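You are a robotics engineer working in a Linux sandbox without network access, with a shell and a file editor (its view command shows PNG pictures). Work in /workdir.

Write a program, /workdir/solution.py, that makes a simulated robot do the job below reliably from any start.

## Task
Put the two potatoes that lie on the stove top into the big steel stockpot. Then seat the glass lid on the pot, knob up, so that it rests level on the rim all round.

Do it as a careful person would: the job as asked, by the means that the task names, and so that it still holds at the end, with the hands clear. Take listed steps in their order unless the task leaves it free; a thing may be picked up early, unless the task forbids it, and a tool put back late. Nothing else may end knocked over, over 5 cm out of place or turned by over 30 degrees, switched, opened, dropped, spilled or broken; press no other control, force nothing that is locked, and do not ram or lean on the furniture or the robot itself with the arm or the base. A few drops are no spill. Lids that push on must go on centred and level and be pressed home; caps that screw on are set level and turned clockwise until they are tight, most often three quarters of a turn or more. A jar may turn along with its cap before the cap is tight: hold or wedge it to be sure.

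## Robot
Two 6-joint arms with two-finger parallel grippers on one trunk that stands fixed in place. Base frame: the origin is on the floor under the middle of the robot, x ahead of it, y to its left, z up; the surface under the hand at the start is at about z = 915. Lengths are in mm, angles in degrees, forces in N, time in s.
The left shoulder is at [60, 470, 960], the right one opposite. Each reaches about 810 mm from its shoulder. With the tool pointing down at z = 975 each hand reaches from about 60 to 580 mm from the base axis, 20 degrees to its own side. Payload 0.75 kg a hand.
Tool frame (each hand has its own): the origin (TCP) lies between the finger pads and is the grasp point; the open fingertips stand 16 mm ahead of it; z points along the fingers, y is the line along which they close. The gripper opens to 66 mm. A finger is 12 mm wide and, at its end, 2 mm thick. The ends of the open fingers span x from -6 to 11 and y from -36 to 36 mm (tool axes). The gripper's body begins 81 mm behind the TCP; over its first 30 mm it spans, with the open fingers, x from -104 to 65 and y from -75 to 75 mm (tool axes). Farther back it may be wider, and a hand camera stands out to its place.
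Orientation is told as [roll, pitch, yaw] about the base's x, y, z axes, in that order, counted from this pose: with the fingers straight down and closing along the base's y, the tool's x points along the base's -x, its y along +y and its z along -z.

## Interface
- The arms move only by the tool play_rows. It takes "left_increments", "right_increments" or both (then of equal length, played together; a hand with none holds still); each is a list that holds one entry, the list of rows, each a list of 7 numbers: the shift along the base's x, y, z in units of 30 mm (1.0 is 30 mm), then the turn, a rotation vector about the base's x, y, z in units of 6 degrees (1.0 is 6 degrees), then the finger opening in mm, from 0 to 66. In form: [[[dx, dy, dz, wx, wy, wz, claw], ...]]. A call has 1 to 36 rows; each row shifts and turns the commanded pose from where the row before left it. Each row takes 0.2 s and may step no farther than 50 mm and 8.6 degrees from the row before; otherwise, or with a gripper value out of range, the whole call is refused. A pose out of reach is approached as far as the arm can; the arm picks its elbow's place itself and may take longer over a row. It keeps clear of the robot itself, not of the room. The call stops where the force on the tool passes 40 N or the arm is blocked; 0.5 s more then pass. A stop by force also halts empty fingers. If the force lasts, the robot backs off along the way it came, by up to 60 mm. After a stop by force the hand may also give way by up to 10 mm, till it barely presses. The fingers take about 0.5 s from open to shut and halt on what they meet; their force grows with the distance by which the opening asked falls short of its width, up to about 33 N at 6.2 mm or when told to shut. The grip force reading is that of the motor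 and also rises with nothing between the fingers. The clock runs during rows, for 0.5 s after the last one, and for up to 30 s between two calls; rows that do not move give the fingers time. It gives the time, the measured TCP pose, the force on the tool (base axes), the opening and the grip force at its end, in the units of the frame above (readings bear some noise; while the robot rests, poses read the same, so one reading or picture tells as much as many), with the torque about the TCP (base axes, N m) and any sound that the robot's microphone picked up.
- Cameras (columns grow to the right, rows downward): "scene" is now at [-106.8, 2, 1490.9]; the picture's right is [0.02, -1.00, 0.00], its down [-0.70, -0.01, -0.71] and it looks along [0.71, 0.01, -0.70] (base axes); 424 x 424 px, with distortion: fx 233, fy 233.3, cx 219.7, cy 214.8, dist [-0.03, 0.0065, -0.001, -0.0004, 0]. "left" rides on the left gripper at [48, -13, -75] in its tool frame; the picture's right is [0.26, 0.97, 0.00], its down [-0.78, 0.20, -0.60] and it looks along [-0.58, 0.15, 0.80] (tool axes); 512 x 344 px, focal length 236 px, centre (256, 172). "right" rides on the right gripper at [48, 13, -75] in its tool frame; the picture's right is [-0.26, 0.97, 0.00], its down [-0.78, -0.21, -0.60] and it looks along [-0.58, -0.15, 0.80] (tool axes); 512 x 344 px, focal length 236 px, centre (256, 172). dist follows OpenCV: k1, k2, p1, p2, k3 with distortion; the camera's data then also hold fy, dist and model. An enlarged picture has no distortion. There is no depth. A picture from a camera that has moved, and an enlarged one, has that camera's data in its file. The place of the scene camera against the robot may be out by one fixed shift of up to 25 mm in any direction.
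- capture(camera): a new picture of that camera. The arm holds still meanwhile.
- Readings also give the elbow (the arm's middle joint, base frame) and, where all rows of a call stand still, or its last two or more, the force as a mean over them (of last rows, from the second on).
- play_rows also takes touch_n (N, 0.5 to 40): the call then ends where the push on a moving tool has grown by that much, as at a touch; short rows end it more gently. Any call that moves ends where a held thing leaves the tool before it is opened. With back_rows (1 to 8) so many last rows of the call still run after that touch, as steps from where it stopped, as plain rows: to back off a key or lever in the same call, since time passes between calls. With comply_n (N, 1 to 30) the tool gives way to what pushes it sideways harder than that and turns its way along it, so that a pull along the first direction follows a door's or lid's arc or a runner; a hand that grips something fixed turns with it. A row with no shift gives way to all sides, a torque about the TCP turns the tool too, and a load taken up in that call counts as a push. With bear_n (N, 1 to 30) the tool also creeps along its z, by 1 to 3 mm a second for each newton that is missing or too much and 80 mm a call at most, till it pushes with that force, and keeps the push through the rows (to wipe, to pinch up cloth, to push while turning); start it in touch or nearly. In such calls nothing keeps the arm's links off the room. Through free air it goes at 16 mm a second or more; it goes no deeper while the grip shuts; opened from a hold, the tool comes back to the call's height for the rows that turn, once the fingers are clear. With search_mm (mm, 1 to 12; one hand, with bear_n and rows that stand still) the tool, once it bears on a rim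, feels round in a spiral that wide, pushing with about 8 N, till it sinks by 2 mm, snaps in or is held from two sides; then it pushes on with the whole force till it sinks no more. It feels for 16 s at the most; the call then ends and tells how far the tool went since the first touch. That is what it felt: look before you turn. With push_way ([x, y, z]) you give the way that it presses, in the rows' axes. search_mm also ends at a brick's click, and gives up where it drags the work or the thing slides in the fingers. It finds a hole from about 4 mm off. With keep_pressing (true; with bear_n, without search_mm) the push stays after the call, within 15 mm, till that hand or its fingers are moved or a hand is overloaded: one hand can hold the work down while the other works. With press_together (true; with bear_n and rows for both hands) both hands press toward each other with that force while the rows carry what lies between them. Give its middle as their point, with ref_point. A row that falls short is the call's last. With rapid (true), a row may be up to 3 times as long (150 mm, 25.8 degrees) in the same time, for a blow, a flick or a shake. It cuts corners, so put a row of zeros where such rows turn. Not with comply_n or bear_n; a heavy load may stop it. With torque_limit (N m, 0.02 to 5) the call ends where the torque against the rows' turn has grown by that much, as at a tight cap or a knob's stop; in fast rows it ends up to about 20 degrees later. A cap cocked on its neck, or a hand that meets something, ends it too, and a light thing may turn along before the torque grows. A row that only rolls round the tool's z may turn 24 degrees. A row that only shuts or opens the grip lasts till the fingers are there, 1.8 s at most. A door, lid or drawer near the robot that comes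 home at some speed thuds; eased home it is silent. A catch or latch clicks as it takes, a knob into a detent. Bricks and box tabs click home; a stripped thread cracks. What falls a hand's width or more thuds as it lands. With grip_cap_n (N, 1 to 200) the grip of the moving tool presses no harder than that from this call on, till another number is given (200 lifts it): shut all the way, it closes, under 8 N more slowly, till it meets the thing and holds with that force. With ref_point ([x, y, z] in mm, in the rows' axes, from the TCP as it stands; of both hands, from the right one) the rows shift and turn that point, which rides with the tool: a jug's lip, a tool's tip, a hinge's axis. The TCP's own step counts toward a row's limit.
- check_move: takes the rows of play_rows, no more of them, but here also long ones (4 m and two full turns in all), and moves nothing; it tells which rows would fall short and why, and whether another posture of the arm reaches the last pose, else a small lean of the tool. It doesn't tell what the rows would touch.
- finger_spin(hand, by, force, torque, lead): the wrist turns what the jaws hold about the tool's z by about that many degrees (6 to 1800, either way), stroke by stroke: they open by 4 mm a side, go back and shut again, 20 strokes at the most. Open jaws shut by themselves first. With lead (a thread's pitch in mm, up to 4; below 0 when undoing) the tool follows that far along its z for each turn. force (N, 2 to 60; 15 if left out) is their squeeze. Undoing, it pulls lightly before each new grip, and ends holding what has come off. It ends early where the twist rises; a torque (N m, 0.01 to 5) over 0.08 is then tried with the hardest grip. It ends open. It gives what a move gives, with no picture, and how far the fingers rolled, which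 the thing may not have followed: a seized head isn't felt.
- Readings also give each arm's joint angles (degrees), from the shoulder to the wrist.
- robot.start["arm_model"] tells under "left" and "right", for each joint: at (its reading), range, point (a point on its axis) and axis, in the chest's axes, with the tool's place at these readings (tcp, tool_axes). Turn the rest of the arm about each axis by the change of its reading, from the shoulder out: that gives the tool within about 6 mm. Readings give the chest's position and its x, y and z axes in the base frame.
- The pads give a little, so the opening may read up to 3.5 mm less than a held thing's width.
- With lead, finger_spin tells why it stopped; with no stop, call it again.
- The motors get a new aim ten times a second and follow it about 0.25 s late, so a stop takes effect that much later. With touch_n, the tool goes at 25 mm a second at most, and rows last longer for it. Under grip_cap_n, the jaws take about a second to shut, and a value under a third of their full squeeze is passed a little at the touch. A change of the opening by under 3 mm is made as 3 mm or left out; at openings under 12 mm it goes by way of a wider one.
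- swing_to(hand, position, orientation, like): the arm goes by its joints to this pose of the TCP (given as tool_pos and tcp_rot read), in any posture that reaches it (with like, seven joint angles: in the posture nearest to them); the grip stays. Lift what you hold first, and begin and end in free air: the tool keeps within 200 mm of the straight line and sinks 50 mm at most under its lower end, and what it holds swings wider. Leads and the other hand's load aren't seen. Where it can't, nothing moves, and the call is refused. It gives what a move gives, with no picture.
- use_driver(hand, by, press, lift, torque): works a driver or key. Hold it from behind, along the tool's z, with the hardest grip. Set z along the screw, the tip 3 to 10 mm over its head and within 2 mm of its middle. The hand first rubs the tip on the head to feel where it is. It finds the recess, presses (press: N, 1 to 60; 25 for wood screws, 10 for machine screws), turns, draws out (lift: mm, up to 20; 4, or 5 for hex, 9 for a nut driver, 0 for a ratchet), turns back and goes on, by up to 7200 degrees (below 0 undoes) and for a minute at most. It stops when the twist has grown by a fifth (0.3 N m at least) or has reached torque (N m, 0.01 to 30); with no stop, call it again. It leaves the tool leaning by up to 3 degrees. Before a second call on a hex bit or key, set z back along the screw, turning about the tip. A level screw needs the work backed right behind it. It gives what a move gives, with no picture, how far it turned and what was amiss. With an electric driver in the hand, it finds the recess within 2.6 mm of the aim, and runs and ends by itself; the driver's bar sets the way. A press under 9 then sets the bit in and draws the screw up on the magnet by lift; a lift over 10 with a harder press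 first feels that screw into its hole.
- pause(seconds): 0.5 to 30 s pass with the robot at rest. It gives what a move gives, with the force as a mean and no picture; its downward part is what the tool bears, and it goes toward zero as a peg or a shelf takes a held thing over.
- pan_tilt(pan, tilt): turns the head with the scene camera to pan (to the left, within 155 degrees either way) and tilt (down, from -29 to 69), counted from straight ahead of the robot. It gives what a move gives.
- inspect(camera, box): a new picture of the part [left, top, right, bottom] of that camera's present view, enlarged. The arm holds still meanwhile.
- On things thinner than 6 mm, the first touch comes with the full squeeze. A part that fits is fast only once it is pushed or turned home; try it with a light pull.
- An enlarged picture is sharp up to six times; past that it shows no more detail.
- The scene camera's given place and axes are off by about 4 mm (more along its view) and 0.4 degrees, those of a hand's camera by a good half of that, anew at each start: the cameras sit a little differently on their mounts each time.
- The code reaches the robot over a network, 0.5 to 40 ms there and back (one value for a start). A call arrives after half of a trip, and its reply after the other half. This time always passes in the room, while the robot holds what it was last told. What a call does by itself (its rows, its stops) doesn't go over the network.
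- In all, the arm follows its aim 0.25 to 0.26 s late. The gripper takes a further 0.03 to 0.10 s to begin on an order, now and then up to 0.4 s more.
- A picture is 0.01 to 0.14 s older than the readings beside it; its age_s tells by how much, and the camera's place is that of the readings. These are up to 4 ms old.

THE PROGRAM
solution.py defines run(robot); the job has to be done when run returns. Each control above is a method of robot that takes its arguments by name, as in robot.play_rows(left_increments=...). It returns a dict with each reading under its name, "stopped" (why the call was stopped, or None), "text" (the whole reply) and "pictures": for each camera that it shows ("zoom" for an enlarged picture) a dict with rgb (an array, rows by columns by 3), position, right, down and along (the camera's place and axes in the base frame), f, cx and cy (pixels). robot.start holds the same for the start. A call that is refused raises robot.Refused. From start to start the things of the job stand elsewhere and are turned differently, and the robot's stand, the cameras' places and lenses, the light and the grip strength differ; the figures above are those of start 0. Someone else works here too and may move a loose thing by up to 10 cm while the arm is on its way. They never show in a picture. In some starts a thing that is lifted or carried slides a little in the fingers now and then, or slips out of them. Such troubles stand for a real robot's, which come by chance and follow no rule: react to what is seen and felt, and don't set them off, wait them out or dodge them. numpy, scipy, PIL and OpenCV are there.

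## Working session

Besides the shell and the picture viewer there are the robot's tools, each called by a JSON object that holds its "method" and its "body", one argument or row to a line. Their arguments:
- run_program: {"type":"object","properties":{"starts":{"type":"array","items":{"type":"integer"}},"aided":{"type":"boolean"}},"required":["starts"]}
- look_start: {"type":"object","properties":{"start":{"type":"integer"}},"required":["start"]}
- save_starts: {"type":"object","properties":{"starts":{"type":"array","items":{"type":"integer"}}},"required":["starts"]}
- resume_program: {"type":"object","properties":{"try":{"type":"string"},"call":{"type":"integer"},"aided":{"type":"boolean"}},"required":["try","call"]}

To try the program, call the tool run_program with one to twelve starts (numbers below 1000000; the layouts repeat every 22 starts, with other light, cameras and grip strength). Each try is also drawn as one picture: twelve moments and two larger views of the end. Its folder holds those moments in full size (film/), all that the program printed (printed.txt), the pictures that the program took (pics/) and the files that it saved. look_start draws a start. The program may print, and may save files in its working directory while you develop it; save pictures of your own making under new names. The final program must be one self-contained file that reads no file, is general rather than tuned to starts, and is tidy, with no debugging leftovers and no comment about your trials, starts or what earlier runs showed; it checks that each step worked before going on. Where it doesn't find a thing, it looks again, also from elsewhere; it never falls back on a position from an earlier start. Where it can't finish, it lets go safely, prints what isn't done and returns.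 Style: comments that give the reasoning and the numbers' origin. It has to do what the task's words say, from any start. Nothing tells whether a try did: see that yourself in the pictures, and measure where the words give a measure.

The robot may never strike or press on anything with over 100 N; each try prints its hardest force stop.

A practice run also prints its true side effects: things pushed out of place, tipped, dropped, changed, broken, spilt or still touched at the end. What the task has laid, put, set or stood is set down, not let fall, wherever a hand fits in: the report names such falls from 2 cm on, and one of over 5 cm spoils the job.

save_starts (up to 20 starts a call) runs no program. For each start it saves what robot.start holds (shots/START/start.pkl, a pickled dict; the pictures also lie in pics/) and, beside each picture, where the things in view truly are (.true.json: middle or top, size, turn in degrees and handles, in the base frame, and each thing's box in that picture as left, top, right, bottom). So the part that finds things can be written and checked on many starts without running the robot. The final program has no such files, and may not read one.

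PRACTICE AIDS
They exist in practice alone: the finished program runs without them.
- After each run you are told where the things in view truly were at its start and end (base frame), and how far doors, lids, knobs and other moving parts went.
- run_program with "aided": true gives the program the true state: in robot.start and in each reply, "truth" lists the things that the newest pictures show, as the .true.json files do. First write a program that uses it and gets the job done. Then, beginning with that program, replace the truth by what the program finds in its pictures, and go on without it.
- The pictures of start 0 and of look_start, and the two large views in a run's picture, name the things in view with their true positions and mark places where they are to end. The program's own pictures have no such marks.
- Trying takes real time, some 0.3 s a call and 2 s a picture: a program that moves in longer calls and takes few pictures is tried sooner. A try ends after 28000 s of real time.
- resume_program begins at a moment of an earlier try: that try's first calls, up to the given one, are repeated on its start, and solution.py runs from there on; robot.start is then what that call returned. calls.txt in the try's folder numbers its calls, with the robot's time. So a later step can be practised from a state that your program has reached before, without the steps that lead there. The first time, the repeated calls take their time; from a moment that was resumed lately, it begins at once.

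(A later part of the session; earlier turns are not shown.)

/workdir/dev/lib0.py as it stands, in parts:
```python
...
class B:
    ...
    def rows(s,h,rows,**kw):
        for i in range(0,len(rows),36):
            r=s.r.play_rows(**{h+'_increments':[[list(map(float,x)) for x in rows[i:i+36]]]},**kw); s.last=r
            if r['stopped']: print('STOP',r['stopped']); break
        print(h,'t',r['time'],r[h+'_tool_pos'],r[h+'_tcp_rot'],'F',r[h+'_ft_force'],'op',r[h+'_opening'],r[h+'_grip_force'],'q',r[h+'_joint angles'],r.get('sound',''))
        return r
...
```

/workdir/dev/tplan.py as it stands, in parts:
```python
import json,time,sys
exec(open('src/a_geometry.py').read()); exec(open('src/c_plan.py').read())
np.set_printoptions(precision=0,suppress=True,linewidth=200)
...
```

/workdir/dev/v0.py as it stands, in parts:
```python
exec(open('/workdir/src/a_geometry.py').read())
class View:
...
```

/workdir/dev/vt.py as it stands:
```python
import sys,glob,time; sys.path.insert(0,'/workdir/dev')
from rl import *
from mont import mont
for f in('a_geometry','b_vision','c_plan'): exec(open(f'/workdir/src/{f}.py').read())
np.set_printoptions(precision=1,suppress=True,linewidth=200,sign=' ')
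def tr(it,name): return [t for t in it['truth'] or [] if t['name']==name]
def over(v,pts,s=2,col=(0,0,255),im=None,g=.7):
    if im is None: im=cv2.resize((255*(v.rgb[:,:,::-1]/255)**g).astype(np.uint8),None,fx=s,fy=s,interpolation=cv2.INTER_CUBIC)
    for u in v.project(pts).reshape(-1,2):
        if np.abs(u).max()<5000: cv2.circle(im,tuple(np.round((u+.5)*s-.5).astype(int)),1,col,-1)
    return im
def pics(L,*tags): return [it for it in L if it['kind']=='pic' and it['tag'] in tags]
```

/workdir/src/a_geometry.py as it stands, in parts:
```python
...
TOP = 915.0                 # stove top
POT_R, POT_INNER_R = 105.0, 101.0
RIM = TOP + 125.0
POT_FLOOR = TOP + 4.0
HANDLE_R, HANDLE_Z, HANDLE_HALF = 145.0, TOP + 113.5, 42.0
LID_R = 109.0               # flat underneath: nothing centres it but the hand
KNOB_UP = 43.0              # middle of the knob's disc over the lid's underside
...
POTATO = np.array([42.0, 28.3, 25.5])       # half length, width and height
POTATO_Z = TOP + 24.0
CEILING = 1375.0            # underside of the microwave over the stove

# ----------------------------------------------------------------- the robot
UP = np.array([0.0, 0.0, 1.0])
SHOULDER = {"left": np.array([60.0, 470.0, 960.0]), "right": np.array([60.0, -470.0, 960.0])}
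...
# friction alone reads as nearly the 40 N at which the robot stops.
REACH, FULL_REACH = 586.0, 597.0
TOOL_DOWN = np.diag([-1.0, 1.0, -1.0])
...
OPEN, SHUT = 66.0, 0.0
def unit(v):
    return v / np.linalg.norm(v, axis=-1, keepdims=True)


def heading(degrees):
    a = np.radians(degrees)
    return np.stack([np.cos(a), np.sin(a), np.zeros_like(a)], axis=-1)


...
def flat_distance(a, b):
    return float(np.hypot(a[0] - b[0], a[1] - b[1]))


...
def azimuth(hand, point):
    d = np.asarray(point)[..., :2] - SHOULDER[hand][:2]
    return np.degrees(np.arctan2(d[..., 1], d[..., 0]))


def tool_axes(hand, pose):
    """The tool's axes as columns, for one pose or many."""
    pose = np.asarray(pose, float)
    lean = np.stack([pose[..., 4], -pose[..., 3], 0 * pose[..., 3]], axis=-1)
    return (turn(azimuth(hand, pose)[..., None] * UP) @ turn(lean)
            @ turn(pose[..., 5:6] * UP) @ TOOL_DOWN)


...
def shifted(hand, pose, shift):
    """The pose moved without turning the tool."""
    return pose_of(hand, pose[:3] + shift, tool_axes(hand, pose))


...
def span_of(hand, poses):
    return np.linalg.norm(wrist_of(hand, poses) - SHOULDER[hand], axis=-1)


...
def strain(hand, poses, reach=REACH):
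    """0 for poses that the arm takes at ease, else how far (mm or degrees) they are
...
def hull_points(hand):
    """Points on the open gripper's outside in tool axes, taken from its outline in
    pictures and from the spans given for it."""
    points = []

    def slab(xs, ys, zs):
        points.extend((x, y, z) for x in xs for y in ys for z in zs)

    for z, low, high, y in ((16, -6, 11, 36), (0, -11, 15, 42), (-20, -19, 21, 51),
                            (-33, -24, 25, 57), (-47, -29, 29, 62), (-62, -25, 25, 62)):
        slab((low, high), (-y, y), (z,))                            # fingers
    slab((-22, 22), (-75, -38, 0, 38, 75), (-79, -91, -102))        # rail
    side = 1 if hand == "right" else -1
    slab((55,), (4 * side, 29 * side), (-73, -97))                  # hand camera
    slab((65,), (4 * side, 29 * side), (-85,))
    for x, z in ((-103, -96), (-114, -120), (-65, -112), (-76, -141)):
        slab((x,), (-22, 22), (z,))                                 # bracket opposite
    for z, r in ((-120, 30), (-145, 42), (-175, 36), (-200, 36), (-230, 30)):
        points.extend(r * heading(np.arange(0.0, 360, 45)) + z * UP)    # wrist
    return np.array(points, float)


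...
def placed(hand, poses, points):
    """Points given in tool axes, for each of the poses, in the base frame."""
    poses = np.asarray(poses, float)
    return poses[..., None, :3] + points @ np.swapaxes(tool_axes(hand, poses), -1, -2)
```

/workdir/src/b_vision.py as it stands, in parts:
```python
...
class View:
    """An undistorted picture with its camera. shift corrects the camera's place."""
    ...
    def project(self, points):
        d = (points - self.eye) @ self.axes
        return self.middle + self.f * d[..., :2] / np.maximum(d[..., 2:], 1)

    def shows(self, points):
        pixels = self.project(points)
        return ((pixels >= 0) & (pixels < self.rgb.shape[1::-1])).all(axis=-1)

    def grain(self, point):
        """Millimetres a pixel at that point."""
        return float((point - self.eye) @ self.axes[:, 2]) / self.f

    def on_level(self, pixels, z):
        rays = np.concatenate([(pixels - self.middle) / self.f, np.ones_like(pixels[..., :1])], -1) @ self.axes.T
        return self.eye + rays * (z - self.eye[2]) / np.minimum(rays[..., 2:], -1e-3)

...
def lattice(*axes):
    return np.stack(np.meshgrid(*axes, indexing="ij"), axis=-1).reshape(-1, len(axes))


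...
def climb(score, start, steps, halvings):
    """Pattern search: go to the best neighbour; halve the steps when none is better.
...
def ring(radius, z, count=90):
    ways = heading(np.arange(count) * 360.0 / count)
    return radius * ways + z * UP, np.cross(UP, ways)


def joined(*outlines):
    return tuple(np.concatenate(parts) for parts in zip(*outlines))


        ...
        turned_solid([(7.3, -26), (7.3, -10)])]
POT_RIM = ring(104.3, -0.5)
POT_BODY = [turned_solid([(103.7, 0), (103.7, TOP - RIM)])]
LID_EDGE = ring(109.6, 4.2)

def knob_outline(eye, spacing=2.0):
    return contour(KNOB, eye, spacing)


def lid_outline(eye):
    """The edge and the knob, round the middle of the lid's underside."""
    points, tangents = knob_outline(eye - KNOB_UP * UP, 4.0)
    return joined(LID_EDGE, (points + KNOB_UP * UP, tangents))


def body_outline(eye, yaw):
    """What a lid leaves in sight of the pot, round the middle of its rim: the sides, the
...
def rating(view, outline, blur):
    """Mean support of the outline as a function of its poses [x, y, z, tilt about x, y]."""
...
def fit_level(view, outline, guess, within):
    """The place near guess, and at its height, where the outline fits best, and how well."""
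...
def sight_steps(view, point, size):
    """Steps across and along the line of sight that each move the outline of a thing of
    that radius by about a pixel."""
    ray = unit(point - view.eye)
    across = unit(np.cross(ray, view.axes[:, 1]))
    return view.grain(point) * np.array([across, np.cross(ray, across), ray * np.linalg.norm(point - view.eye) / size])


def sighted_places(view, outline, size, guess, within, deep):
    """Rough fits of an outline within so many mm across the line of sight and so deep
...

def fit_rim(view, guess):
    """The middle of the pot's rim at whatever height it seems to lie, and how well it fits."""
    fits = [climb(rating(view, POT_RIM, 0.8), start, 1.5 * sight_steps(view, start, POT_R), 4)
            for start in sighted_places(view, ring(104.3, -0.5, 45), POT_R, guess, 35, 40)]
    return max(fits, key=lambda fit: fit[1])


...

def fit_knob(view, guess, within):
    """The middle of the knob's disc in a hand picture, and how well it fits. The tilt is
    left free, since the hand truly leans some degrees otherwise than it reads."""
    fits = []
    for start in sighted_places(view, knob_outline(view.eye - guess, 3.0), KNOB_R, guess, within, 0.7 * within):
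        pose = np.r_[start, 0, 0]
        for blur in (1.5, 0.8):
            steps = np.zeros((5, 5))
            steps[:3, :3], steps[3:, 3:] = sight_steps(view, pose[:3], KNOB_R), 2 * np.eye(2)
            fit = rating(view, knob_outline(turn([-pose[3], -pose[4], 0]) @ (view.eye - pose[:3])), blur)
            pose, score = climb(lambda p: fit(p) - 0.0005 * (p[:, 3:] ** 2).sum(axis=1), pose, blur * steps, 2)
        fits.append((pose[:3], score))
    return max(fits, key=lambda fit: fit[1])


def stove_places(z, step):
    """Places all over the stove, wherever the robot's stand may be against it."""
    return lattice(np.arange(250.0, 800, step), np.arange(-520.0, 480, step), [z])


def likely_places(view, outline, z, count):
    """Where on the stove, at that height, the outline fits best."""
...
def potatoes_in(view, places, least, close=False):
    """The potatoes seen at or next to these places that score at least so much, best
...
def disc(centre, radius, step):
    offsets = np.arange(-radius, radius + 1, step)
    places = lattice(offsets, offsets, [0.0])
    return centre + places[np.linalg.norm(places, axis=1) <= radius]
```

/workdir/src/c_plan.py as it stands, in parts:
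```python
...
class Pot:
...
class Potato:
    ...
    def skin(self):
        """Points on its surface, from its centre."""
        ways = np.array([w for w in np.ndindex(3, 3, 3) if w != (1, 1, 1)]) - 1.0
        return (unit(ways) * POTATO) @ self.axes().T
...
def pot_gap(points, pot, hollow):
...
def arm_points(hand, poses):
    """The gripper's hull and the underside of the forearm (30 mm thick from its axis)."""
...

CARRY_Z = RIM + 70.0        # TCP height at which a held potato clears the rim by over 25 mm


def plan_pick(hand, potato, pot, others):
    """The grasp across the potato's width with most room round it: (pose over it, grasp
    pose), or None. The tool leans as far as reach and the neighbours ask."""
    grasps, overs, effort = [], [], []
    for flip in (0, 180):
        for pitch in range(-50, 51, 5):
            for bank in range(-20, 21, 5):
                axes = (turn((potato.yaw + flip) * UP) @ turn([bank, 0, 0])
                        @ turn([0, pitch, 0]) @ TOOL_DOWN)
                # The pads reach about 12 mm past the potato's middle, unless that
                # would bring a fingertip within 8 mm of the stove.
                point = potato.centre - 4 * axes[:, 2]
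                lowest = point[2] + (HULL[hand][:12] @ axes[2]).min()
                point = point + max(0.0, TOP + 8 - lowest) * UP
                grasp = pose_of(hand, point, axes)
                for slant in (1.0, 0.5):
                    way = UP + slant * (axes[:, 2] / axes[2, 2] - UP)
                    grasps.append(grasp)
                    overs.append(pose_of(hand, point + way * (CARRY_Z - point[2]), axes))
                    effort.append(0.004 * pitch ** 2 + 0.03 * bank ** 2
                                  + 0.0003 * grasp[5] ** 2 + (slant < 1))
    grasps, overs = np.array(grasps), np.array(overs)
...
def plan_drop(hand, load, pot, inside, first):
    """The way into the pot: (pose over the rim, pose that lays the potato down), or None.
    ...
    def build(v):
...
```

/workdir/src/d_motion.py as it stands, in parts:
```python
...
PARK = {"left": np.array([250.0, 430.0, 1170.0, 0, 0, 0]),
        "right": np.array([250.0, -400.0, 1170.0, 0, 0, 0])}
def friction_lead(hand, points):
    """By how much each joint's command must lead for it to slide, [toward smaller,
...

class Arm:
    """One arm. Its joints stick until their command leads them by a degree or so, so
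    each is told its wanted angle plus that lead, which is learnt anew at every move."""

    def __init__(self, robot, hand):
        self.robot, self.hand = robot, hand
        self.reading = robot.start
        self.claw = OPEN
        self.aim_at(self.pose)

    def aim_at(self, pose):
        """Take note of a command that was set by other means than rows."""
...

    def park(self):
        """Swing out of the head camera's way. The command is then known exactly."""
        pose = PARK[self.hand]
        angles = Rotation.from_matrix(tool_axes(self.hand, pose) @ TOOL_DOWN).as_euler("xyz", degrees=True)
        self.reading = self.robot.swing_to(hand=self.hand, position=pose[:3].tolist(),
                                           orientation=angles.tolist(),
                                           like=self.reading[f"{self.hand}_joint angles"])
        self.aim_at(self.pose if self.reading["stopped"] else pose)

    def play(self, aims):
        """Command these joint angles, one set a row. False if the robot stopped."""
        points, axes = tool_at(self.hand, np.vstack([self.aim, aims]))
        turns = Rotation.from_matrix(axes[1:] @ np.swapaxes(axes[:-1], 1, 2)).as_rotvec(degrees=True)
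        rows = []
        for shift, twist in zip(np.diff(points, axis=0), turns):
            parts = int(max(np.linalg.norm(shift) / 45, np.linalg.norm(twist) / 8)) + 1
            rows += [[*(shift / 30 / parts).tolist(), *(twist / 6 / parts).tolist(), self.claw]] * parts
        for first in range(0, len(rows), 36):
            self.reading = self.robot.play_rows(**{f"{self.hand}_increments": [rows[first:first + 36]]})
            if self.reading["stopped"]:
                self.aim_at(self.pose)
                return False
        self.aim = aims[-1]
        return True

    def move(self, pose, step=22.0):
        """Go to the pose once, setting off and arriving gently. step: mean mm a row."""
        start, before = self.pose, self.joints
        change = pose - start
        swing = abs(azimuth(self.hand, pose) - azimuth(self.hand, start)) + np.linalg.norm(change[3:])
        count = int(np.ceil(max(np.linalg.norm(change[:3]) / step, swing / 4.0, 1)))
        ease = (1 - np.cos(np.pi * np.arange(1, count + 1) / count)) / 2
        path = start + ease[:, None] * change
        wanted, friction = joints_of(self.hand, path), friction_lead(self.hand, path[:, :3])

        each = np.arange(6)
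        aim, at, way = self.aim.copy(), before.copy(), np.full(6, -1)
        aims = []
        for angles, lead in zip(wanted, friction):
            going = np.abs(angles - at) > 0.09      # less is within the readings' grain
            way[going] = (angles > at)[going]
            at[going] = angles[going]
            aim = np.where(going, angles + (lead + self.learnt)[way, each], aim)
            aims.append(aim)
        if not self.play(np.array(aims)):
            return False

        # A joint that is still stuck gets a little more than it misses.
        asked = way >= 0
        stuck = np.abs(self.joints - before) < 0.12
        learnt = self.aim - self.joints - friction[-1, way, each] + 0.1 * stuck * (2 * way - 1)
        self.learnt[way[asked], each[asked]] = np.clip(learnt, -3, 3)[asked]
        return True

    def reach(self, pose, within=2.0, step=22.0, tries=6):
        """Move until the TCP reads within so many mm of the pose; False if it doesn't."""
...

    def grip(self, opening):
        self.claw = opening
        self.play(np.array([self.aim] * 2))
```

View /workdir/dev/v.png

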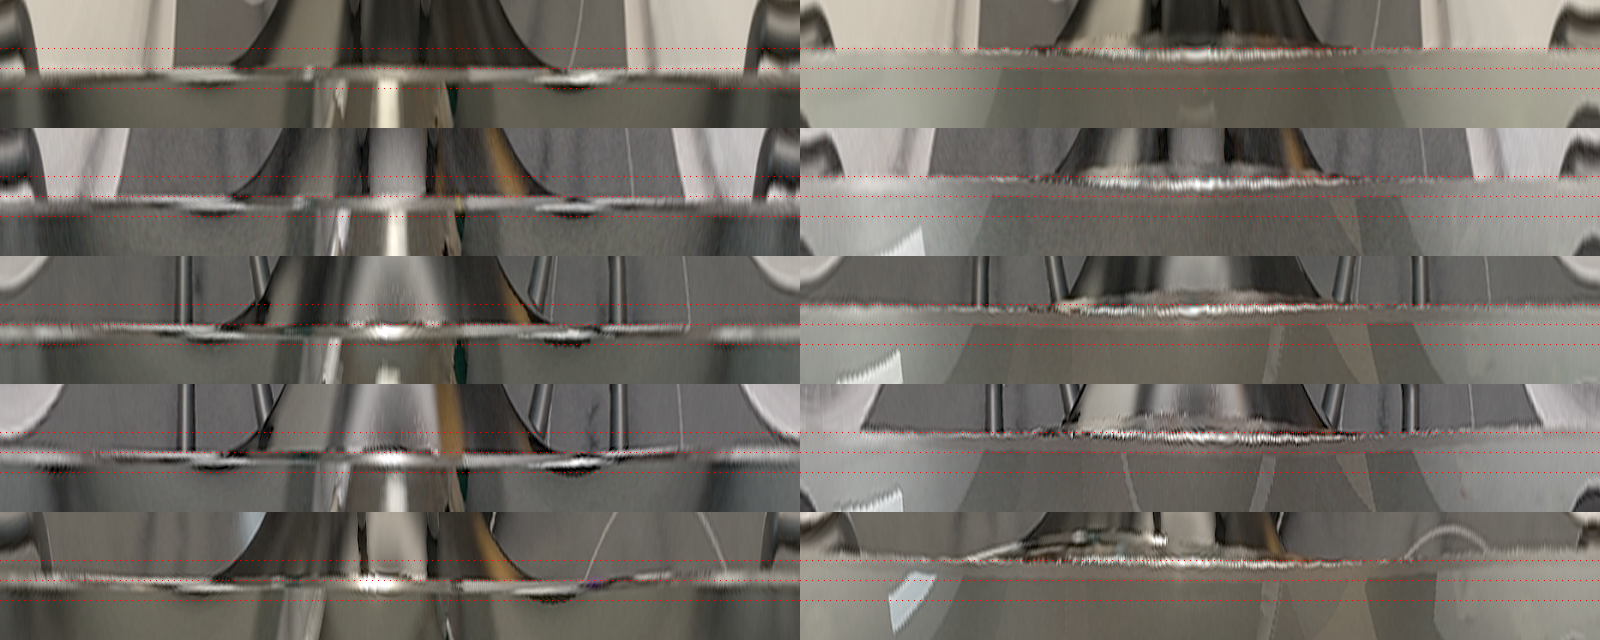

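```bash
cd /workdir && python - <<'E'
s=open('src/b_vision.py').read()
s=s.replace("POT_RIM = ring(104.3, -0.5)\n","POT_RIM = joined(ring(104.6, -0.5, 60), ring(101.9, -0.5, 60))\n").replace("LID_EDGE = ring(109.6, 4.2)","LID_EDGE = ring(109.5, 4.8)")
a=s.index('def fit_rim'); b=s.index('def fit_knob')
s=s[:a]+'''def pot_outline(eye, yaw):
    return joined(POT_RIM, body_outline(eye, yaw))


def fit_pot(view, guess):
    """The pot, with its rim at whatever height its size tells, and how well the rim fits."""
    fits = [climb(rating(view, POT_RIM, 0.8), start, 1.5 * sight_steps(view, start, POT_R), 4)
            for start in sighted_places(view, ring(103.3, -0.5, 45), POT_R, guess, 40, 40)]
    centre, score = max(fits, key=lambda fit: fit[1])
    yaws = np.arange(0.0, 180, 1.5)
    handles = [rating(view, body_outline(view.eye - centre, yaw), 1.2)(centre[None]) for yaw in yaws]
    yaw = yaws[np.argmax(handles)]
    centre, _ = climb(rating(view, pot_outline(view.eye - centre, yaw), 0.8), centre,
                      sight_steps(view, centre, POT_R), 3)
    return Pot(centre, yaw), score


def fit_lid(view, guess, within):
    """The middle of the underside of a lid that lies level at the height of guess, or
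    None. The knob must show too: the burner rings are as large as the lid."""
    lid, _ = fit_level(view, lid_outline(view.eye - guess), guess, within)
    top = lid + KNOB_UP * UP
    _, knob = fit_level(view, knob_outline(view.eye - top), top, 3)
    _, edge = fit_level(view, LID_EDGE, lid, 3)
    return lid if edge > 0.42 and knob > 0.3 else None


'''+s[b:]
open('src/b_vision.py','w').write(s)

s=open('src/c_plan.py').read()
s=s.replace("point = point + max(0.0, TOP + 8 - lowest) * UP","point = point + max(0.0, stove + 8 - lowest) * UP")
s=s.replace("    grasps, overs, effort = [], [], []\n","    grasps, overs, effort = [], [], []\n    stove = potato.centre[2] - (POTATO_Z - TOP)\n")
s+='''

def grip_poses(place, lean, rises=(0.0,)):
    """Poses that hold the knob of a lid whose underside is so far above the place."""
    return np.array([np.r_[place + (KNOB_UP + rise) * UP, lean, 0, 0] for rise in rises])


def backed_off(hand, pose, distance):
    return shifted(hand, pose, -distance * tool_axes(hand, pose)[:, 2])


def lid_goal(hand, lean, pot):
    """The place nearest to the middle of the rim to which this hand can bring the lid."""
    shorts = np.arange(0.0, 300, 2)
    places = pot.centre - shorts[:, None] * heading(azimuth(hand, pot.centre))
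    poses = np.array([grip_poses(place, lean, [LID_LIFT])[0] for place in places])
    return places[np.argmax(strain(hand, poses, REACH + 4) <= 0)]


def plan_lid(hand, lid, pot):
    """How to take the lid to bring it nearest to its seat: (cost, lean), or None. The
    more the tool leans outward, the farther it reaches; the lid then keeps that lean.
    Beyond 60 degrees the hand camera would come down on the glass."""
    options = []
    for lean in np.arange(24.0, 61, 2):
        way = grip_poses(lid, lean, np.linspace(0, max(RIM + LID_LIFT - lid[2], 0), 4))
        way = np.vstack([way, backed_off(hand, way[0], KNOB_AHEAD)])
        if strain(hand, way).max() > 0 or pot_gap(arm_points(hand, way), pot, False).min() < 8:
            continue
        goal = lid_goal(hand, lean, pot)
        stretch = max(span_of(hand, grip_poses(goal, lean))[0] - EASY_REACH, 0)
        options.append((flat_distance(goal, pot.centre) + 0.3 * stretch + 0.02 * lean, lean))
    return min(options, default=None)


def free_spot(near, radius, pot, suits):
    """The place on the stove nearest to near that suits and leaves a thing of that
    radius clear of the pot, or None. The ranges hold for any stand of the robot."""
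    places = lattice(np.arange(370.0, 640, 20), np.arange(-280.0, 200, 20), [TOP])
    places = places[pot_gap(places + (HANDLE_Z - TOP) * UP, pot, False) > radius + 20]
    places = places[np.argsort(np.linalg.norm(places - near, axis=1))]
    return next((place for place in places if suits(place)), None)
'''
s=s.replace('''CARRY_Z = RIM + 70.0        # TCP height at which a held potato clears the rim by over 25 mm
''','''CARRY_Z = RIM + 70.0        # TCP height at which a held potato clears the rim by over 25 mm
LID_LIFT = 30.0             # of the carried lid over the rim; the arm may sag by 15 mm
KNOB_AHEAD = 85.0           # from there the knob is in view, and out of the fingers' way
''')
open('src/c_plan.py','w').write(s)

s=open('src/a_geometry.py').read()
s=s.replace("REACH, FULL_REACH = 586.0, 597.0","EASY_REACH, REACH, FULL_REACH = 550.0, 586.0, 597.0").replace("CEILING = 1375.0            # underside of the microwave over the stove\n","")
open('src/a_geometry.py','w').write(s)

s=open('src/d_motion.py').read()
s=s.replace('''class Arm:
''','''class Slipped(Exception):
    """The held thing has left the fingers."""


class Arm:
''')
s=s.replace('''        self.claw = OPEN
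        self.aim_at''','''        self.claw = OPEN
        self.held = None        # the opening at which it gripped what it holds
        self.aim_at''')
s=s.replace("    def park(self):\n","    def look(self):\n        return View(self.robot.capture(camera=self.hand)[\"pictures\"][self.hand])\n\n    def swing_aside(self):\n")
a=s.index("        for first in range(0, len(rows), 36):"); b=s.index("    def move(self")
s=s[:a]+'''        for first in range(0, len(rows), 36):
            self.reading = self.robot.play_rows(**{f"{self.hand}_increments": [rows[first:first + 36]]})
            if self.reading["stopped"]:
                break
        if self.reading["stopped"]:
            self.aim_at(self.pose)
        else:
            self.aim = aims[-1]
        if self.held is not None and self.opening < self.held / 3:
            self.held = None
            raise Slipped
        return not self.reading["stopped"]

'''+s[b:]
a=s.index("    def grip(self")
s=s[:a]+'''    def lower(self, pose, step=10.0):
        """Go down toward the pose. True if something holds the hand up on the way; the
        joints are then told the middle of their friction, so that they stop pressing."""
        learnt = self.learnt.copy()
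        for _ in range(6):
            height, finished = self.point[2], self.move(pose, step)
            if self.point[2] - pose[2] < 3:
                return False
            if finished and height - self.point[2] < 1.5:
                break
        self.learnt = learnt
        lead = friction_lead(self.hand, self.point[None])[0] + learnt
        self.play((self.joints + lead.mean(axis=0))[None])
        return True

    def grip(self, least, most):
        """Shut the fingers. True if they hold something of a width in that range."""
        self.claw = SHUT
        self.play(np.array([self.aim] * 3))
        if least <= self.opening <= most:
            self.held = self.opening
        return self.held is not None

    def release(self):
        self.claw, self.held = OPEN, None
        self.play(np.array([self.aim] * 2))

    def park(self):
        """Rise clear of the things, then go out of the head camera's way."""
        pose = self.pose
        if pose[2] < CARRY_Z + 10:
            pose[2] = CARRY_Z + 20
            while strain(self.hand, pose) > 0 and span_of(self.hand, pose) > REACH:
                pose[:3] -= 5 * heading(azimuth(self.hand, pose))
            self.reach(pose, 15)
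        self.reach(PARK[self.hand], 25, step=30)
'''
open('src/d_motion.py','w').write(s)
E
cat > src/e_task.py <<'E'


# ------------------------------------------------------------------- the job
SEATED = 3.5        # the lid is 8 mm wider than the opening all round; this leaves 4 to spare
STABLE = 80.0       # the lid lies firm on the rim while its middle is 20 mm inside it


class Unfinished(Exception):
    """The job can't be carried further."""


def nearest(things, point):
    return min(things, key=lambda thing: flat_distance(thing.centre, point), default=None)


def lookout(hand, point, short):
    """A pose so many mm short of the point, from where the hand camera sees it."""
    pose = np.r_[point - short * heading(azimuth(hand, point)), 0, 0, 0]
    pose[2] = CARRY_Z + 15
    while span_of(hand, pose) > REACH - 10:
        if pose[3] < 24:
            pose[3] += 2
        else:
            pose[:3] -= 5 * heading(azimuth(hand, pose))
    return pose


class Job:
    def __init__(self, robot):
        self.robot = robot
        self.arms = {hand: Arm(robot, hand) for hand in ("right", "left")}
        self.shift = np.zeros(3)    # what the head camera's given place is out by
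        self.pot = None
        self.inside = []            # potatoes in the pot
        self.outside = []           # potatoes on the stove
        self.way_back = None        # poses over and at the place of what is held
        self.to_do = ["put the potatoes into the pot", "seat the lid"]

    # Looking ------------------------------------------------------------------
    def zoom(self, point, half):
        """An enlarged head picture of so many mm round the point."""
        head = View(self.robot.start["pictures"]["scene"], self.shift)
        extent = np.array(head.rgb.shape[1::-1])
        size = extent * min(2 * half / head.grain(point) / extent[0], 1)
        corner = np.clip(head.project(point) - size / 2, 0, extent - size)
        box = [int(value) for value in (*corner, *(corner + size))]
        return View(self.robot.inspect(camera="scene", box=box)["pictures"]["zoom"], self.shift)

    def views(self):
        """Ever new views of the stove: by the head, then by the hands, which first look
        where the pot hides the stove from the head."""
        middle = np.array([500.0, -20.0, POTATO_Z])
        yield self.zoom(middle, 520)
        hidden = middle if self.pot is None else self.pot.centre + 170 * heading(0.0)
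        for hand, point in (("right", hidden), ("left", hidden), ("right", middle + [40, -300, 0]),
                            ("left", middle + [40, 280, 0]), ("right", middle - [130, 120, 0])):
            arm = self.arms[hand]
            arm.reach(lookout(hand, point, 130), 15, step=30)
            view = arm.look()
            arm.park()
            yield view
        yield self.zoom(middle, 700)

    def align(self, error):
        """Shift the head camera, and all that it has found, to agree with a hand."""
        shift = error * [1, 1, 0]
        self.shift += shift
        for thing in (self.pot, *self.inside, *self.outside):
            thing.centre = thing.centre + shift

    def move_pot(self, centre, yaw):
        """Take note of where the pot is; what is in it has gone along."""
        for potato in self.inside:
            potato.centre = potato.centre + centre - self.pot.centre
        self.pot = Pot(centre, yaw)

    def find_pot(self):
        for view in self.views():
            for guess in likely_places(view, ring(103.3, 0.0), RIM, 3):
                view = self.zoom(guess - 30 * UP, 180)
                pot, score = fit_pot(view, guess)
                if score < 0.45:
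                    continue
                # The pot's known height tells how much too high or low the camera is given.
                if self.pot is None:
                    self.shift[2] += RIM - pot.centre[2]
                    view.eye[2] += RIM - pot.centre[2]
                guess = view.on_level(view.project(pot.centre + (self.pot is None) * (RIM - pot.centre[2]) * UP), RIM)
                centre, _ = fit_level(view, pot_outline(view.eye - guess, pot.yaw), guess, 6)
                self.move_pot(centre, pot.yaw)
                return
        raise Unfinished("the pot isn't to be seen")

    def pot_stands(self, covered):
        """Whether the pot is still in its place. If it has been pushed and shows well
        enough past the hand or the lid, its new place is noted."""
        centre, outline = self.pot.centre, body_outline if covered else pot_outline
        view = self.zoom(centre - 20 * UP, 180)
        place, score = fit_level(view, outline(view.eye - centre, self.pot.yaw), centre, 15)
        if score < 0.27:
            return False
        if flat_distance(place, centre) > 4:
            self.move_pot(place, self.pot.yaw)
        return True

    def find_potatoes(self):
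        """The potatoes that lie on the stove, each looked at closely if the head sees it."""
        places = stove_places(POTATO_Z, 6.0)
        places = places[np.linalg.norm((places - self.pot.centre)[:, :2], axis=1) > POT_R + 15]
        for view in self.views():
            self.outside = [potato for potato in potatoes_in(view, places[view.shows(places)], 0.5)
                            if not self.seen_through_rim(view, potato.centre)]
            if self.outside:
                return
        raise Unfinished("no other potato is to be seen")

    def seen_through_rim(self, view, point):
        return flat_distance(view.on_level(view.project(point), RIM), self.pot.centre) < POT_R - 10

    def look_into_pot(self):
        """The potatoes on the pot's floor, as the right hand sees them."""
        arm = self.arms["right"]
        arm.reach(lookout(arm.hand, self.pot.centre, 110), 8)
        floor = np.r_[self.pot.centre[:2], POT_FLOOR + POTATO[2]]
        return potatoes_in(arm.look(), disc(floor, POT_INNER_R - 15, 5.0), 0.45)

    def find_lid(self):
        """The middle of the lid's underside, on the pot or on the stove."""
        lid = fit_lid(self.zoom(self.pot.centre, 210), self.pot.centre, 100)
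        if lid is not None:
            return fit_lid(self.zoom(lid, 150), lid, 6)
        for view in self.views():
            for guess in likely_places(view, lid_outline(view.eye - [480, 100, TOP]), TOP, 4):
                lid = fit_lid(self.zoom(guess, 160), guess, 35)
                if lid is not None:
                    return lid
        raise Unfinished("the lid isn't to be seen")

    # The potatoes -------------------------------------------------------------
    def fill_pot(self):
        for _ in range(10):
            self.find_pot()
            self.find_potatoes()
            arm, potato = self.choose_potato()
            try:
                load = self.take_potato(arm, potato)
                if load is not None:
                    self.lay_in_pot(arm, load)
            except Slipped:
                arm.release()
            if arm is not self.arms["right"]:
                arm.park()
            self.count_potatoes()
            self.arms["right"].park()
            if len(self.inside) >= 2:
                return
        raise Unfinished("a potato won't be carried")

    def count_potatoes(self):
        """Those that were let go in the pot stay counted if its wall now hides them."""
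        seen = self.look_into_pot()
        for potato in seen:
            self.inside = [other for other in self.inside if other is not nearest(self.inside, potato.centre)]
        self.inside += seen

    def choose_potato(self):
        for arm in self.arms.values():
            for potato in sorted(self.outside, key=lambda p: flat_distance(p.centre, SHOULDER[arm.hand])):
                if self.plan_pick(arm, potato, potato):
                    return arm, potato
        raise Unfinished("a potato lies where no hand gets at it")

    def plan_pick(self, arm, potato, seen):
        return plan_pick(arm.hand, seen, self.pot, [other for other in self.outside if other is not potato])

    def take_potato(self, arm, potato):
        """Pick the potato up. Gives its skin in tool axes, or None if it has to be sought anew."""
        over, grasp = self.plan_pick(arm, potato, potato)
        arm.reach(over, 5)

        def sight(view, near, radius, close):
            return nearest(potatoes_in(view, disc(near.centre, radius, 5.0), 0.5, close), near.centre)

        # Head and hand look at the same moment: their difference is then the head's
        # error, even if someone has pushed the potato meanwhile.
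        by_head = sight(self.zoom(potato.centre, 130), potato, 30, False)
        if by_head is not None:
            potato.centre = by_head.centre
        seen = sight(arm.look(), potato, 45, True)
        if seen is None or flat_distance(seen.centre, potato.centre) > 50:
            return None
        if by_head is not None:
            self.align(seen.centre - potato.centre)
        plan = self.plan_pick(arm, potato, seen)
        if plan is None:
            return None
        over, grasp = plan
        arm.reach(over, 5)

        # The fingers open only 4 mm a side wider than the potato, so the aim is
        # corrected on the way down, and again with the fingertips just over it.
        shares = [0.5, 0.24, 0.0]
        for _ in range(6):
            share = shares[0]
            arm.reach(grasp + share * (over - grasp), 2, step=15 if share else 8, tries=4)
            before, seen = seen, sight(arm.look(), seen, 20, True)
            if seen is None or flat_distance(seen.centre, before.centre) > 22:
                break
            error = seen.centre - before.centre
            if by_head is not None and share:
                self.align(error)
            grasp = shifted(arm.hand, grasp, error)
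            over = shifted(arm.hand, over, error * [1, 1, 0])
            if share == 0.5 or (share and np.linalg.norm(error[:2]) < 3.5):
                shares.pop(0)
            elif not share:
                if arm.grip(44, 63):
                    self.way_back = over, grasp
                    middle = (seen.centre - arm.point) @ arm.axes * [1, 0, 1]   # the fingers centre it
                    load = middle + seen.skin() @ arm.axes
                    arm.reach(over, 6, step=15)
                    return load
                break
        arm.release()
        arm.reach(over, 10, step=15)
        return None

    def lay_in_pot(self, arm, load):
        """Lower the held potato to the pot's floor and let it go there."""
        hand, nudge = arm.hand, np.zeros(3)
        for _ in range(5):
            planned = self.pot.centre
            pot = Pot(planned + nudge, self.pot.yaw)
            plan = plan_drop(hand, load, pot, self.inside, first=not self.inside)
            if plan is None:
                break
            high, low = plan
            arm.reach(high, 2.5, step=18)
            if not self.pot_stands(covered=False):
                arm.park()
                self.find_pot()
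            if flat_distance(self.pot.centre, planned) > 4:
                continue

            # The way ends a little under the floor, so that the potato meets it.
            end = low - np.r_[(placed(hand, low, load)[:, 2].min() - POT_FLOOR + 7) * UP, 0, 0, 0]
            way = [low + share * (high - low) for share in (0.75, 0.5, 0.25, 0.0)]
            any(arm.lower(pose) for pose in (*way, end))
            held = placed(hand, arm.pose, load).mean(axis=0)
            laid = held[2] - POT_FLOOR - POTATO[2] < 32
            if laid:
                arm.release()
                self.inside.append(Potato(np.r_[held[:2], POT_FLOOR + POTATO[2]], 0.0))
            else:
                nudge += self.obstacle(arm, load, pot)
            for pose in (*way[::-1], high):
                if pose[2] > arm.point[2] + 10:
                    arm.reach(pose, 5, step=14, tries=2)
            if laid:
                return
        self.put_back(arm)

    def obstacle(self, arm, load, pot):
        """The hand is held up in the pot. If it is by the rim, how far the pot seems to
        be out of its place; else the potato in it is noted to lie under the held one."""
        held = placed(arm.hand, arm.pose, load)
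        if self.inside and held[:, 2].min() < POT_FLOOR + 2 * POTATO[2] + 8:
            under = nearest(self.inside, held.mean(axis=0))
            under.centre = under.centre + 0.5 * (held.mean(axis=0) - under.centre) * [1, 1, 0]
            return np.zeros(3)
        points = np.vstack([arm_points(arm.hand, arm.pose), held])
        touch = points[np.argmin(pot_gap(points, pot, True))]
        return 10 * unit((pot.centre - touch) * [1, 1, 0])

    def put_back(self, arm):
        """Set what the hand holds down where it came from."""
        over, place = self.way_back
        arm.reach(over, 8)
        arm.reach(place + np.r_[15 * UP, 0, 0, 0], 4, step=15)
        arm.lower(place - np.r_[8 * UP, 0, 0, 0])
        arm.release()
        arm.reach(backed_off(arm.hand, place, 60), 8, step=12)

    # The lid ------------------------------------------------------------------
    def seat_lid(self):
        for _ in range(8):
            lid = self.find_lid()
            if lid[2] == TOP or not self.pot_stands(covered=True):
                self.find_pot()
            if lid[2] == RIM and flat_distance(lid, self.pot.centre) <= SEATED:
                return
            plans = {hand: plan_lid(hand, lid, self.pot) for hand in self.arms}
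            hand = min((hand for hand in plans if plans[hand]), key=plans.get, default=None)
            if hand is None:
                raise Unfinished("the lid lies where no hand gets at it")
            arm, lean = self.arms[hand], plans[hand][1]
            try:
                if self.take_lid(arm, lid, lean):
                    self.set_lid(arm, lean, lid[2])
            except Slipped:
                arm.release()
            arm.park()
        raise Unfinished("the lid won't stay in the middle of the rim")

    def take_lid(self, arm, lid, lean):
        """Grip the knob. False if the lid has to be sought anew."""
        knob = lid + KNOB_UP * UP

        def pose(back):
            return backed_off(arm.hand, np.r_[knob, lean, 0, 0], back + 2)

        above = pose(KNOB_AHEAD)
        above[2] = max(above[2], CARRY_Z)
        arm.reach(above, 15, step=28)
        for back, within in ((KNOB_AHEAD, 45), (40, 16), (0, 10), (0, 6)):
            arm.reach(pose(back), 2, step=12, tries=4)
            if back == KNOB_AHEAD:
                lid, score = fit_level(self.zoom(lid, 160), LID_EDGE, lid, 10)
                if score < 0.3:
                    break
            seen, score = fit_knob(arm.look(), knob, within)
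            if score < 0.55:
                break
            knob = seen
            if back == 0 and (within == 6 or np.linalg.norm(pose(0)[:3] - arm.point) < 3):
                if arm.grip(33, 46):
                    self.align(knob - lid)
                    return True
                arm.release()
                break
        arm.reach(pose(KNOB_AHEAD), 8, step=14)
        return False

    def set_lid(self, arm, lean, level):
        """Carry the gripped lid from that level to the pot, as far as this hand reaches."""
        hand, pose = arm.hand, np.r_[arm.point, lean, 0, 0]
        start, over_lid = pose.copy(), pose[2] - level
        if level == TOP:
            # Its edge may lie under a handle, so it is drawn away before it is raised.
            pose[2] += 20
            arm.reach(pose, 6, step=10)
            away = unit((pose[:3] - self.pot.centre) * [1, 1, 0])
            while pot_gap(np.r_[pose[:2], HANDLE_Z], self.pot, False) < LID_R + 20:
                pose[:3] += 5 * away
            arm.reach(pose, 6, step=10)
        pose[2] = RIM + over_lid + (LID_LIFT if level == TOP else 12)
        self.way_back = pose.copy(), start
        arm.reach(pose, 6, step=15)

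        rest, error = RIM + over_lid, np.zeros(3)      # where the TCP is when the lid rests
        for attempt in range(7):
            goal = lid_goal(hand, lean, self.pot)
            short = flat_distance(goal, self.pot.centre)
            if short > STABLE:
                return self.hand_on(arm, lean, over_lid)
            pose[:2] = (goal + error)[:2]
            if flat_distance(pose, arm.point) > 25:
                arm.reach(pose, 8, step=15, tries=10)
            planned = self.pot.centre
            if not self.pot_stands(covered=True):
                arm.reach(self.way_back[0], 8, step=15)
                self.find_pot()
            if flat_distance(self.pot.centre, planned) > 4:
                continue

            # Resting on the rim, the lid is level and at a known height, so that one
            # picture tells its place, however it may have slid in the fingers.
            pose[2] = rest + 9
            arm.reach(pose, 3 if short else 1.5, step=8)
            if not arm.lower(pose - np.r_[17 * UP, 0, 0, 0], step=6):
                rest -= 8
                continue
            rest = arm.point[2]
            lid, score = fit_level(self.zoom(goal, 165), LID_EDGE, goal, 35)
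            if score > 0.3:
                miss, off = flat_distance(lid, goal), flat_distance(lid, self.pot.centre)
                if off < STABLE + 4 and (miss < (12 if short else 2) or attempt >= 4):
                    arm.release()
                    arm.reach(backed_off(hand, np.r_[arm.point, lean, 0, 0], 70), 8, step=10, tries=3)
                    return
                error = (arm.point - lid) * [1, 1, 0]
            pose[:3] = arm.point + 9 * UP
            arm.move(pose, 8)
        self.hand_on(arm, lean, over_lid)

    def hand_on(self, arm, lean, over_lid):
        """Set the lid down on the stove, where the other hand can take it to the pot."""
        other = next(hand for hand in self.arms if hand != arm.hand)

        def suits(place):
            plan = plan_lid(other, place, self.pot)
            way = grip_poses(place, lean, (0, RIM + LID_LIFT - TOP))
            return plan is not None and plan[0] < STABLE and strain(arm.hand, way).max() <= 0

        spot = free_spot(arm.point, LID_R, self.pot, suits)
        if spot is not None:
            place = np.r_[spot + over_lid * UP, lean, 0, 0]
            over = np.r_[spot[:2], RIM + LID_LIFT + over_lid, lean, 0, 0]
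            arm.reach(np.r_[arm.point[:2], over[2:]], 8, step=15)
            self.way_back = over, place
        self.put_back(arm)

    # The whole ----------------------------------------------------------------
    def do(self):
        for arm in self.arms.values():
            arm.swing_aside()
        for step in (self.fill_pot, self.seat_lid):
            step()
            self.to_do.pop(0)

    def let_go(self):
        for arm in self.arms.values():
            try:
                if arm.held is not None:
                    self.put_back(arm)
            except Slipped:
                arm.release()
            arm.park()


def run(robot):
    job = Job(robot)
    try:
        job.do()
    except (Unfinished, robot.Refused) as reason:
        print(f"Not done: {' and '.join(job.to_do)} ({reason}).")
        job.let_go()
E
cat > dev/logtail.py <<'E'


# ===== dev logging =====
import pickle as _pk, sys as _sys, functools as _ft
_T=[]; _DEP=[0]
def _fmt(x):
    if isinstance(x,float): return '%.2f'%x
    if isinstance(x,(list,tuple)): return '('+', '.join(_fmt(y) for y in x[:6])+')'
    if isinstance(x,Potato): return 'Potato(%s %.0f %.2f)'%(x.centre,x.yaw,x.score)
    if isinstance(x,Pot): return 'Pot(%s %.0f)'%(x.centre,x.yaw)
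    if isinstance(x,Arm): return x.hand
    if isinstance(x,np.ndarray): return str(x) if x.size<8 else '..'
    if isinstance(x,(View,Job)): return ''
    return str(x)
def _note(s): _T.append('%4d %6.1f '%(len(_LOG.items),_LOG.last['time'])+' '*_DEP[0]+s)
def _wrap(owner,name,args=False,enter=False):
    f=owner[name] if isinstance(owner,dict) else getattr(owner,name)
    @_ft.wraps(f)
    def g(*a,**k):
        if enter: _note('> '+name+' '+(_fmt(a) if args else '')); _DEP[0]+=1
        try: r=f(*a,**k)
        except Slipped: _note('SLIPPED in '+name); raise
        finally: _DEP[0]-=enter
        if name in('reach','lower'): _note('%s %s %s -> %s off %s op %s'%(name,a[0].hand[0],a[1],r,a[0].point-a[1][:3],a[0].opening))
        elif name=='grip': _note('grip %s %s'%(r,a[0].opening))
        elif not enter or r is not None: _note('%s %s= %s'%(name,_fmt(a) if args and not enter else '',_fmt(r)))
        return r
    if isinstance(owner,dict): owner[name]=g
    else: setattr(owner,name,g)
for _n in('fit_level','fit_pot','fit_lid','fit_knob','potatoes_in','plan_pick','plan_drop','plan_lid','free_spot'): _wrap(globals(),_n)
for _n in('reach','lower','grip','release'): _wrap(Arm,_n)
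for _n in('find_pot','pot_stands','find_potatoes','find_lid','take_potato','lay_in_pot','put_back','take_lid','set_lid','hand_on','count_potatoes','obstacle','let_go'):
    if hasattr(Job,_n): _wrap(Job,_n,True,True)
_wrap(Job,'align',True)
class _Log:
    def __init__(s,r): s._r=r; s.start=r.start; s.Refused=r.Refused; s.items=[]; s.last=r.start; s.seen={}; s._pics(r.start,'start',{})
    def _pics(s,r,tag,kw):
        for k,p in (r.get('pictures') or {}).items():
            q={a:b for a,b in p.items() if a!='rgb'}; q['png']=cv2.imencode('.png',p['rgb'][:,:,::-1])[1].tobytes()
            s.items.append(dict(kind='pic',tag=tag,cam=kw.get('camera',k),zoom=k=='zoom',pic=q,truth=r.get('truth'),read={a:b for a,b in s.last.items() if a not in('pictures','text','truth','arm_model')}))
            if r.get('truth') and tag!='start':
                st=' '.join('%s%s%s'%({'potato':'P','stockpot':'POT','stockpot lid':'LID'}[t['name']],[int(c) for c in t['centre']],'t%d'%t['tilt'] if t['name']!='potato' and t['tilt'] else '') for t in sorted(r['truth'],key=lambda t:(t['name'],t['size'])) if t['name'] in('potato','stockpot','stockpot lid'))
                if any(w not in s.seen.get('t','') for w in st.split('] ')): _note('    TRUTH '+st); s.seen['t']=st
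    def __getattr__(s,name):
        f=getattr(s._r,name)
        def g(**kw):
            fr=_sys._getframe(1)
            while fr.f_code.co_name in('zoom','look','g','play','move','reach','<genexpr>','<listcomp>') and fr.f_back: fr=fr.f_back
            tag=fr.f_code.co_name
            r=f(**kw)
            if 'left_tool_pos' in r:
                s.last=r; s.items.append(dict(kind=name,tag=tag,kw=kw,read={a:b for a,b in r.items() if a not in('pictures','text','truth')}))
                if r['stopped']: _note('[stopped] '+r['stopped'][:70 if 'passed its limit' not in r['stopped'] else 30])
                if 'sound' in r['text']: _note('[SOUND] %s'%[l for l in r['text'].split('\n') if 'sound' in l])
            s._pics(r,tag,kw); return r
        return g
_run=run
def run(robot):
    global _LOG
    np.set_printoptions(precision=1,suppress=True,linewidth=200)
    _LOG=_Log(robot)
    try: _run(_LOG)
    finally: _pk.dump(_LOG.items,open('log.pkl','wb')); open('trace.txt','w').write('\n'.join(_T)+'\n')
E
cat > dev/build.sh <<'E'
#!/bin/bash
# build.sh [dev]  -> solution.py
cd /workdir; cat src/a_geometry.py src/b_vision.py src/c_plan.py src/d_motion.py src/e_task.py > solution.py
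[ "$1" = dev ] && cat dev/logtail.py >> solution.py
[ -n "$2" ] && cat $2 >> solution.py
python -c "exec(open('solution.py').read())" && wc -l solution.py
E
chmod +x dev/build.sh; dev/build.sh dev
cat > dev/t.py <<'E'
exec(open('/workdir/dev/vt.py').read())
import json
for i in range(22):
    T=json.load(open(f'shots/{i}/pics/000_scene.true.json'))['things']
    p=[t for t in T if t['name']=='stockpot'][0]; pot=Pot(np.array([*p['centre'][:2],RIM]),p['yaw']); lid=np.array([*[t for t in T if t['name']=='stockpot lid'][0]['centre'][:2],TOP])
    t0=time.time(); a=plan_lid('left',lid,pot); g=lid_goal('left',a[1],pot); b=plan_lid('right',g,pot)
    print(i,'L lean %d short %d'%(a[1],flat_distance(g,pot.centre)),'R stove',plan_lid('right',lid,pot),'R rim',np.array(b),'%.1fs'%(time.time()-t0))
E
python dev/t.py
```

```text
1354 solution.py
0 L lean 48 short 0 R stove None R rim [  0.6  32. ] 0.1s
1 L lean 48 short 76 R stove None R rim [  3.1  60. ] 0.1s
2 L lean 50 short 10 R stove None R rim [  0.6  30. ] 0.1s
3 L lean 50 short 73 R stove None R rim [  2.1  60. ] 0.1s
4 L lean 48 short 11 R stove None R rim [  0.5  24. ] 0.1s
5 L lean 46 short 76 R stove None R rim [  0.6  28. ] 0.1s
6 L lean 52 short 36 R stove None R rim [  1.2  60. ] 0.1s
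7 L lean 48 short 21 R stove None R rim [  0.8  42. ] 0.1s
8 L lean 50 short 55 R stove None R rim [  0.9  46. ] 0.1s
9 L lean 46 short 22 R stove None R rim [  0.6  32. ] 0.1s
10 L lean 54 short 15 R stove None R rim [  1.  50.] 0.1s
11 L lean 48 short 7 R stove None R rim [  0.9  44. ] 0.1s
12 L lean 48 short 23 R stove None R rim [  1.  52.] 0.1s
13 L lean 54 short 46 R stove None R rim [  0.9  46. ] 0.1s
14 L lean 54 short 49 R stove None R rim [  0.9  44. ] 0.1s
15 L lean 48 short 0 R stove None R rim [  0.7  36. ] 0.1s
16 L lean 50 short 23 R stove None R rim [  1.1  54. ] 0.1s
17 L lean 36 short 0 R stove None R rim [  0.6  32. ] 0.1s
18 L lean 48 short 0 R stove None R rim [  0.6  32. ] 0.1s
19 L lean 48 short 0 R stove None R rim [  0.6  32. ] 0.1s
20 L lean 46 short 0 R stove None R rim [  0.5  24. ] 0.1s
21 L lean 44 short 0 R stove None R rim [  0.6  32. ] 0.1s
```

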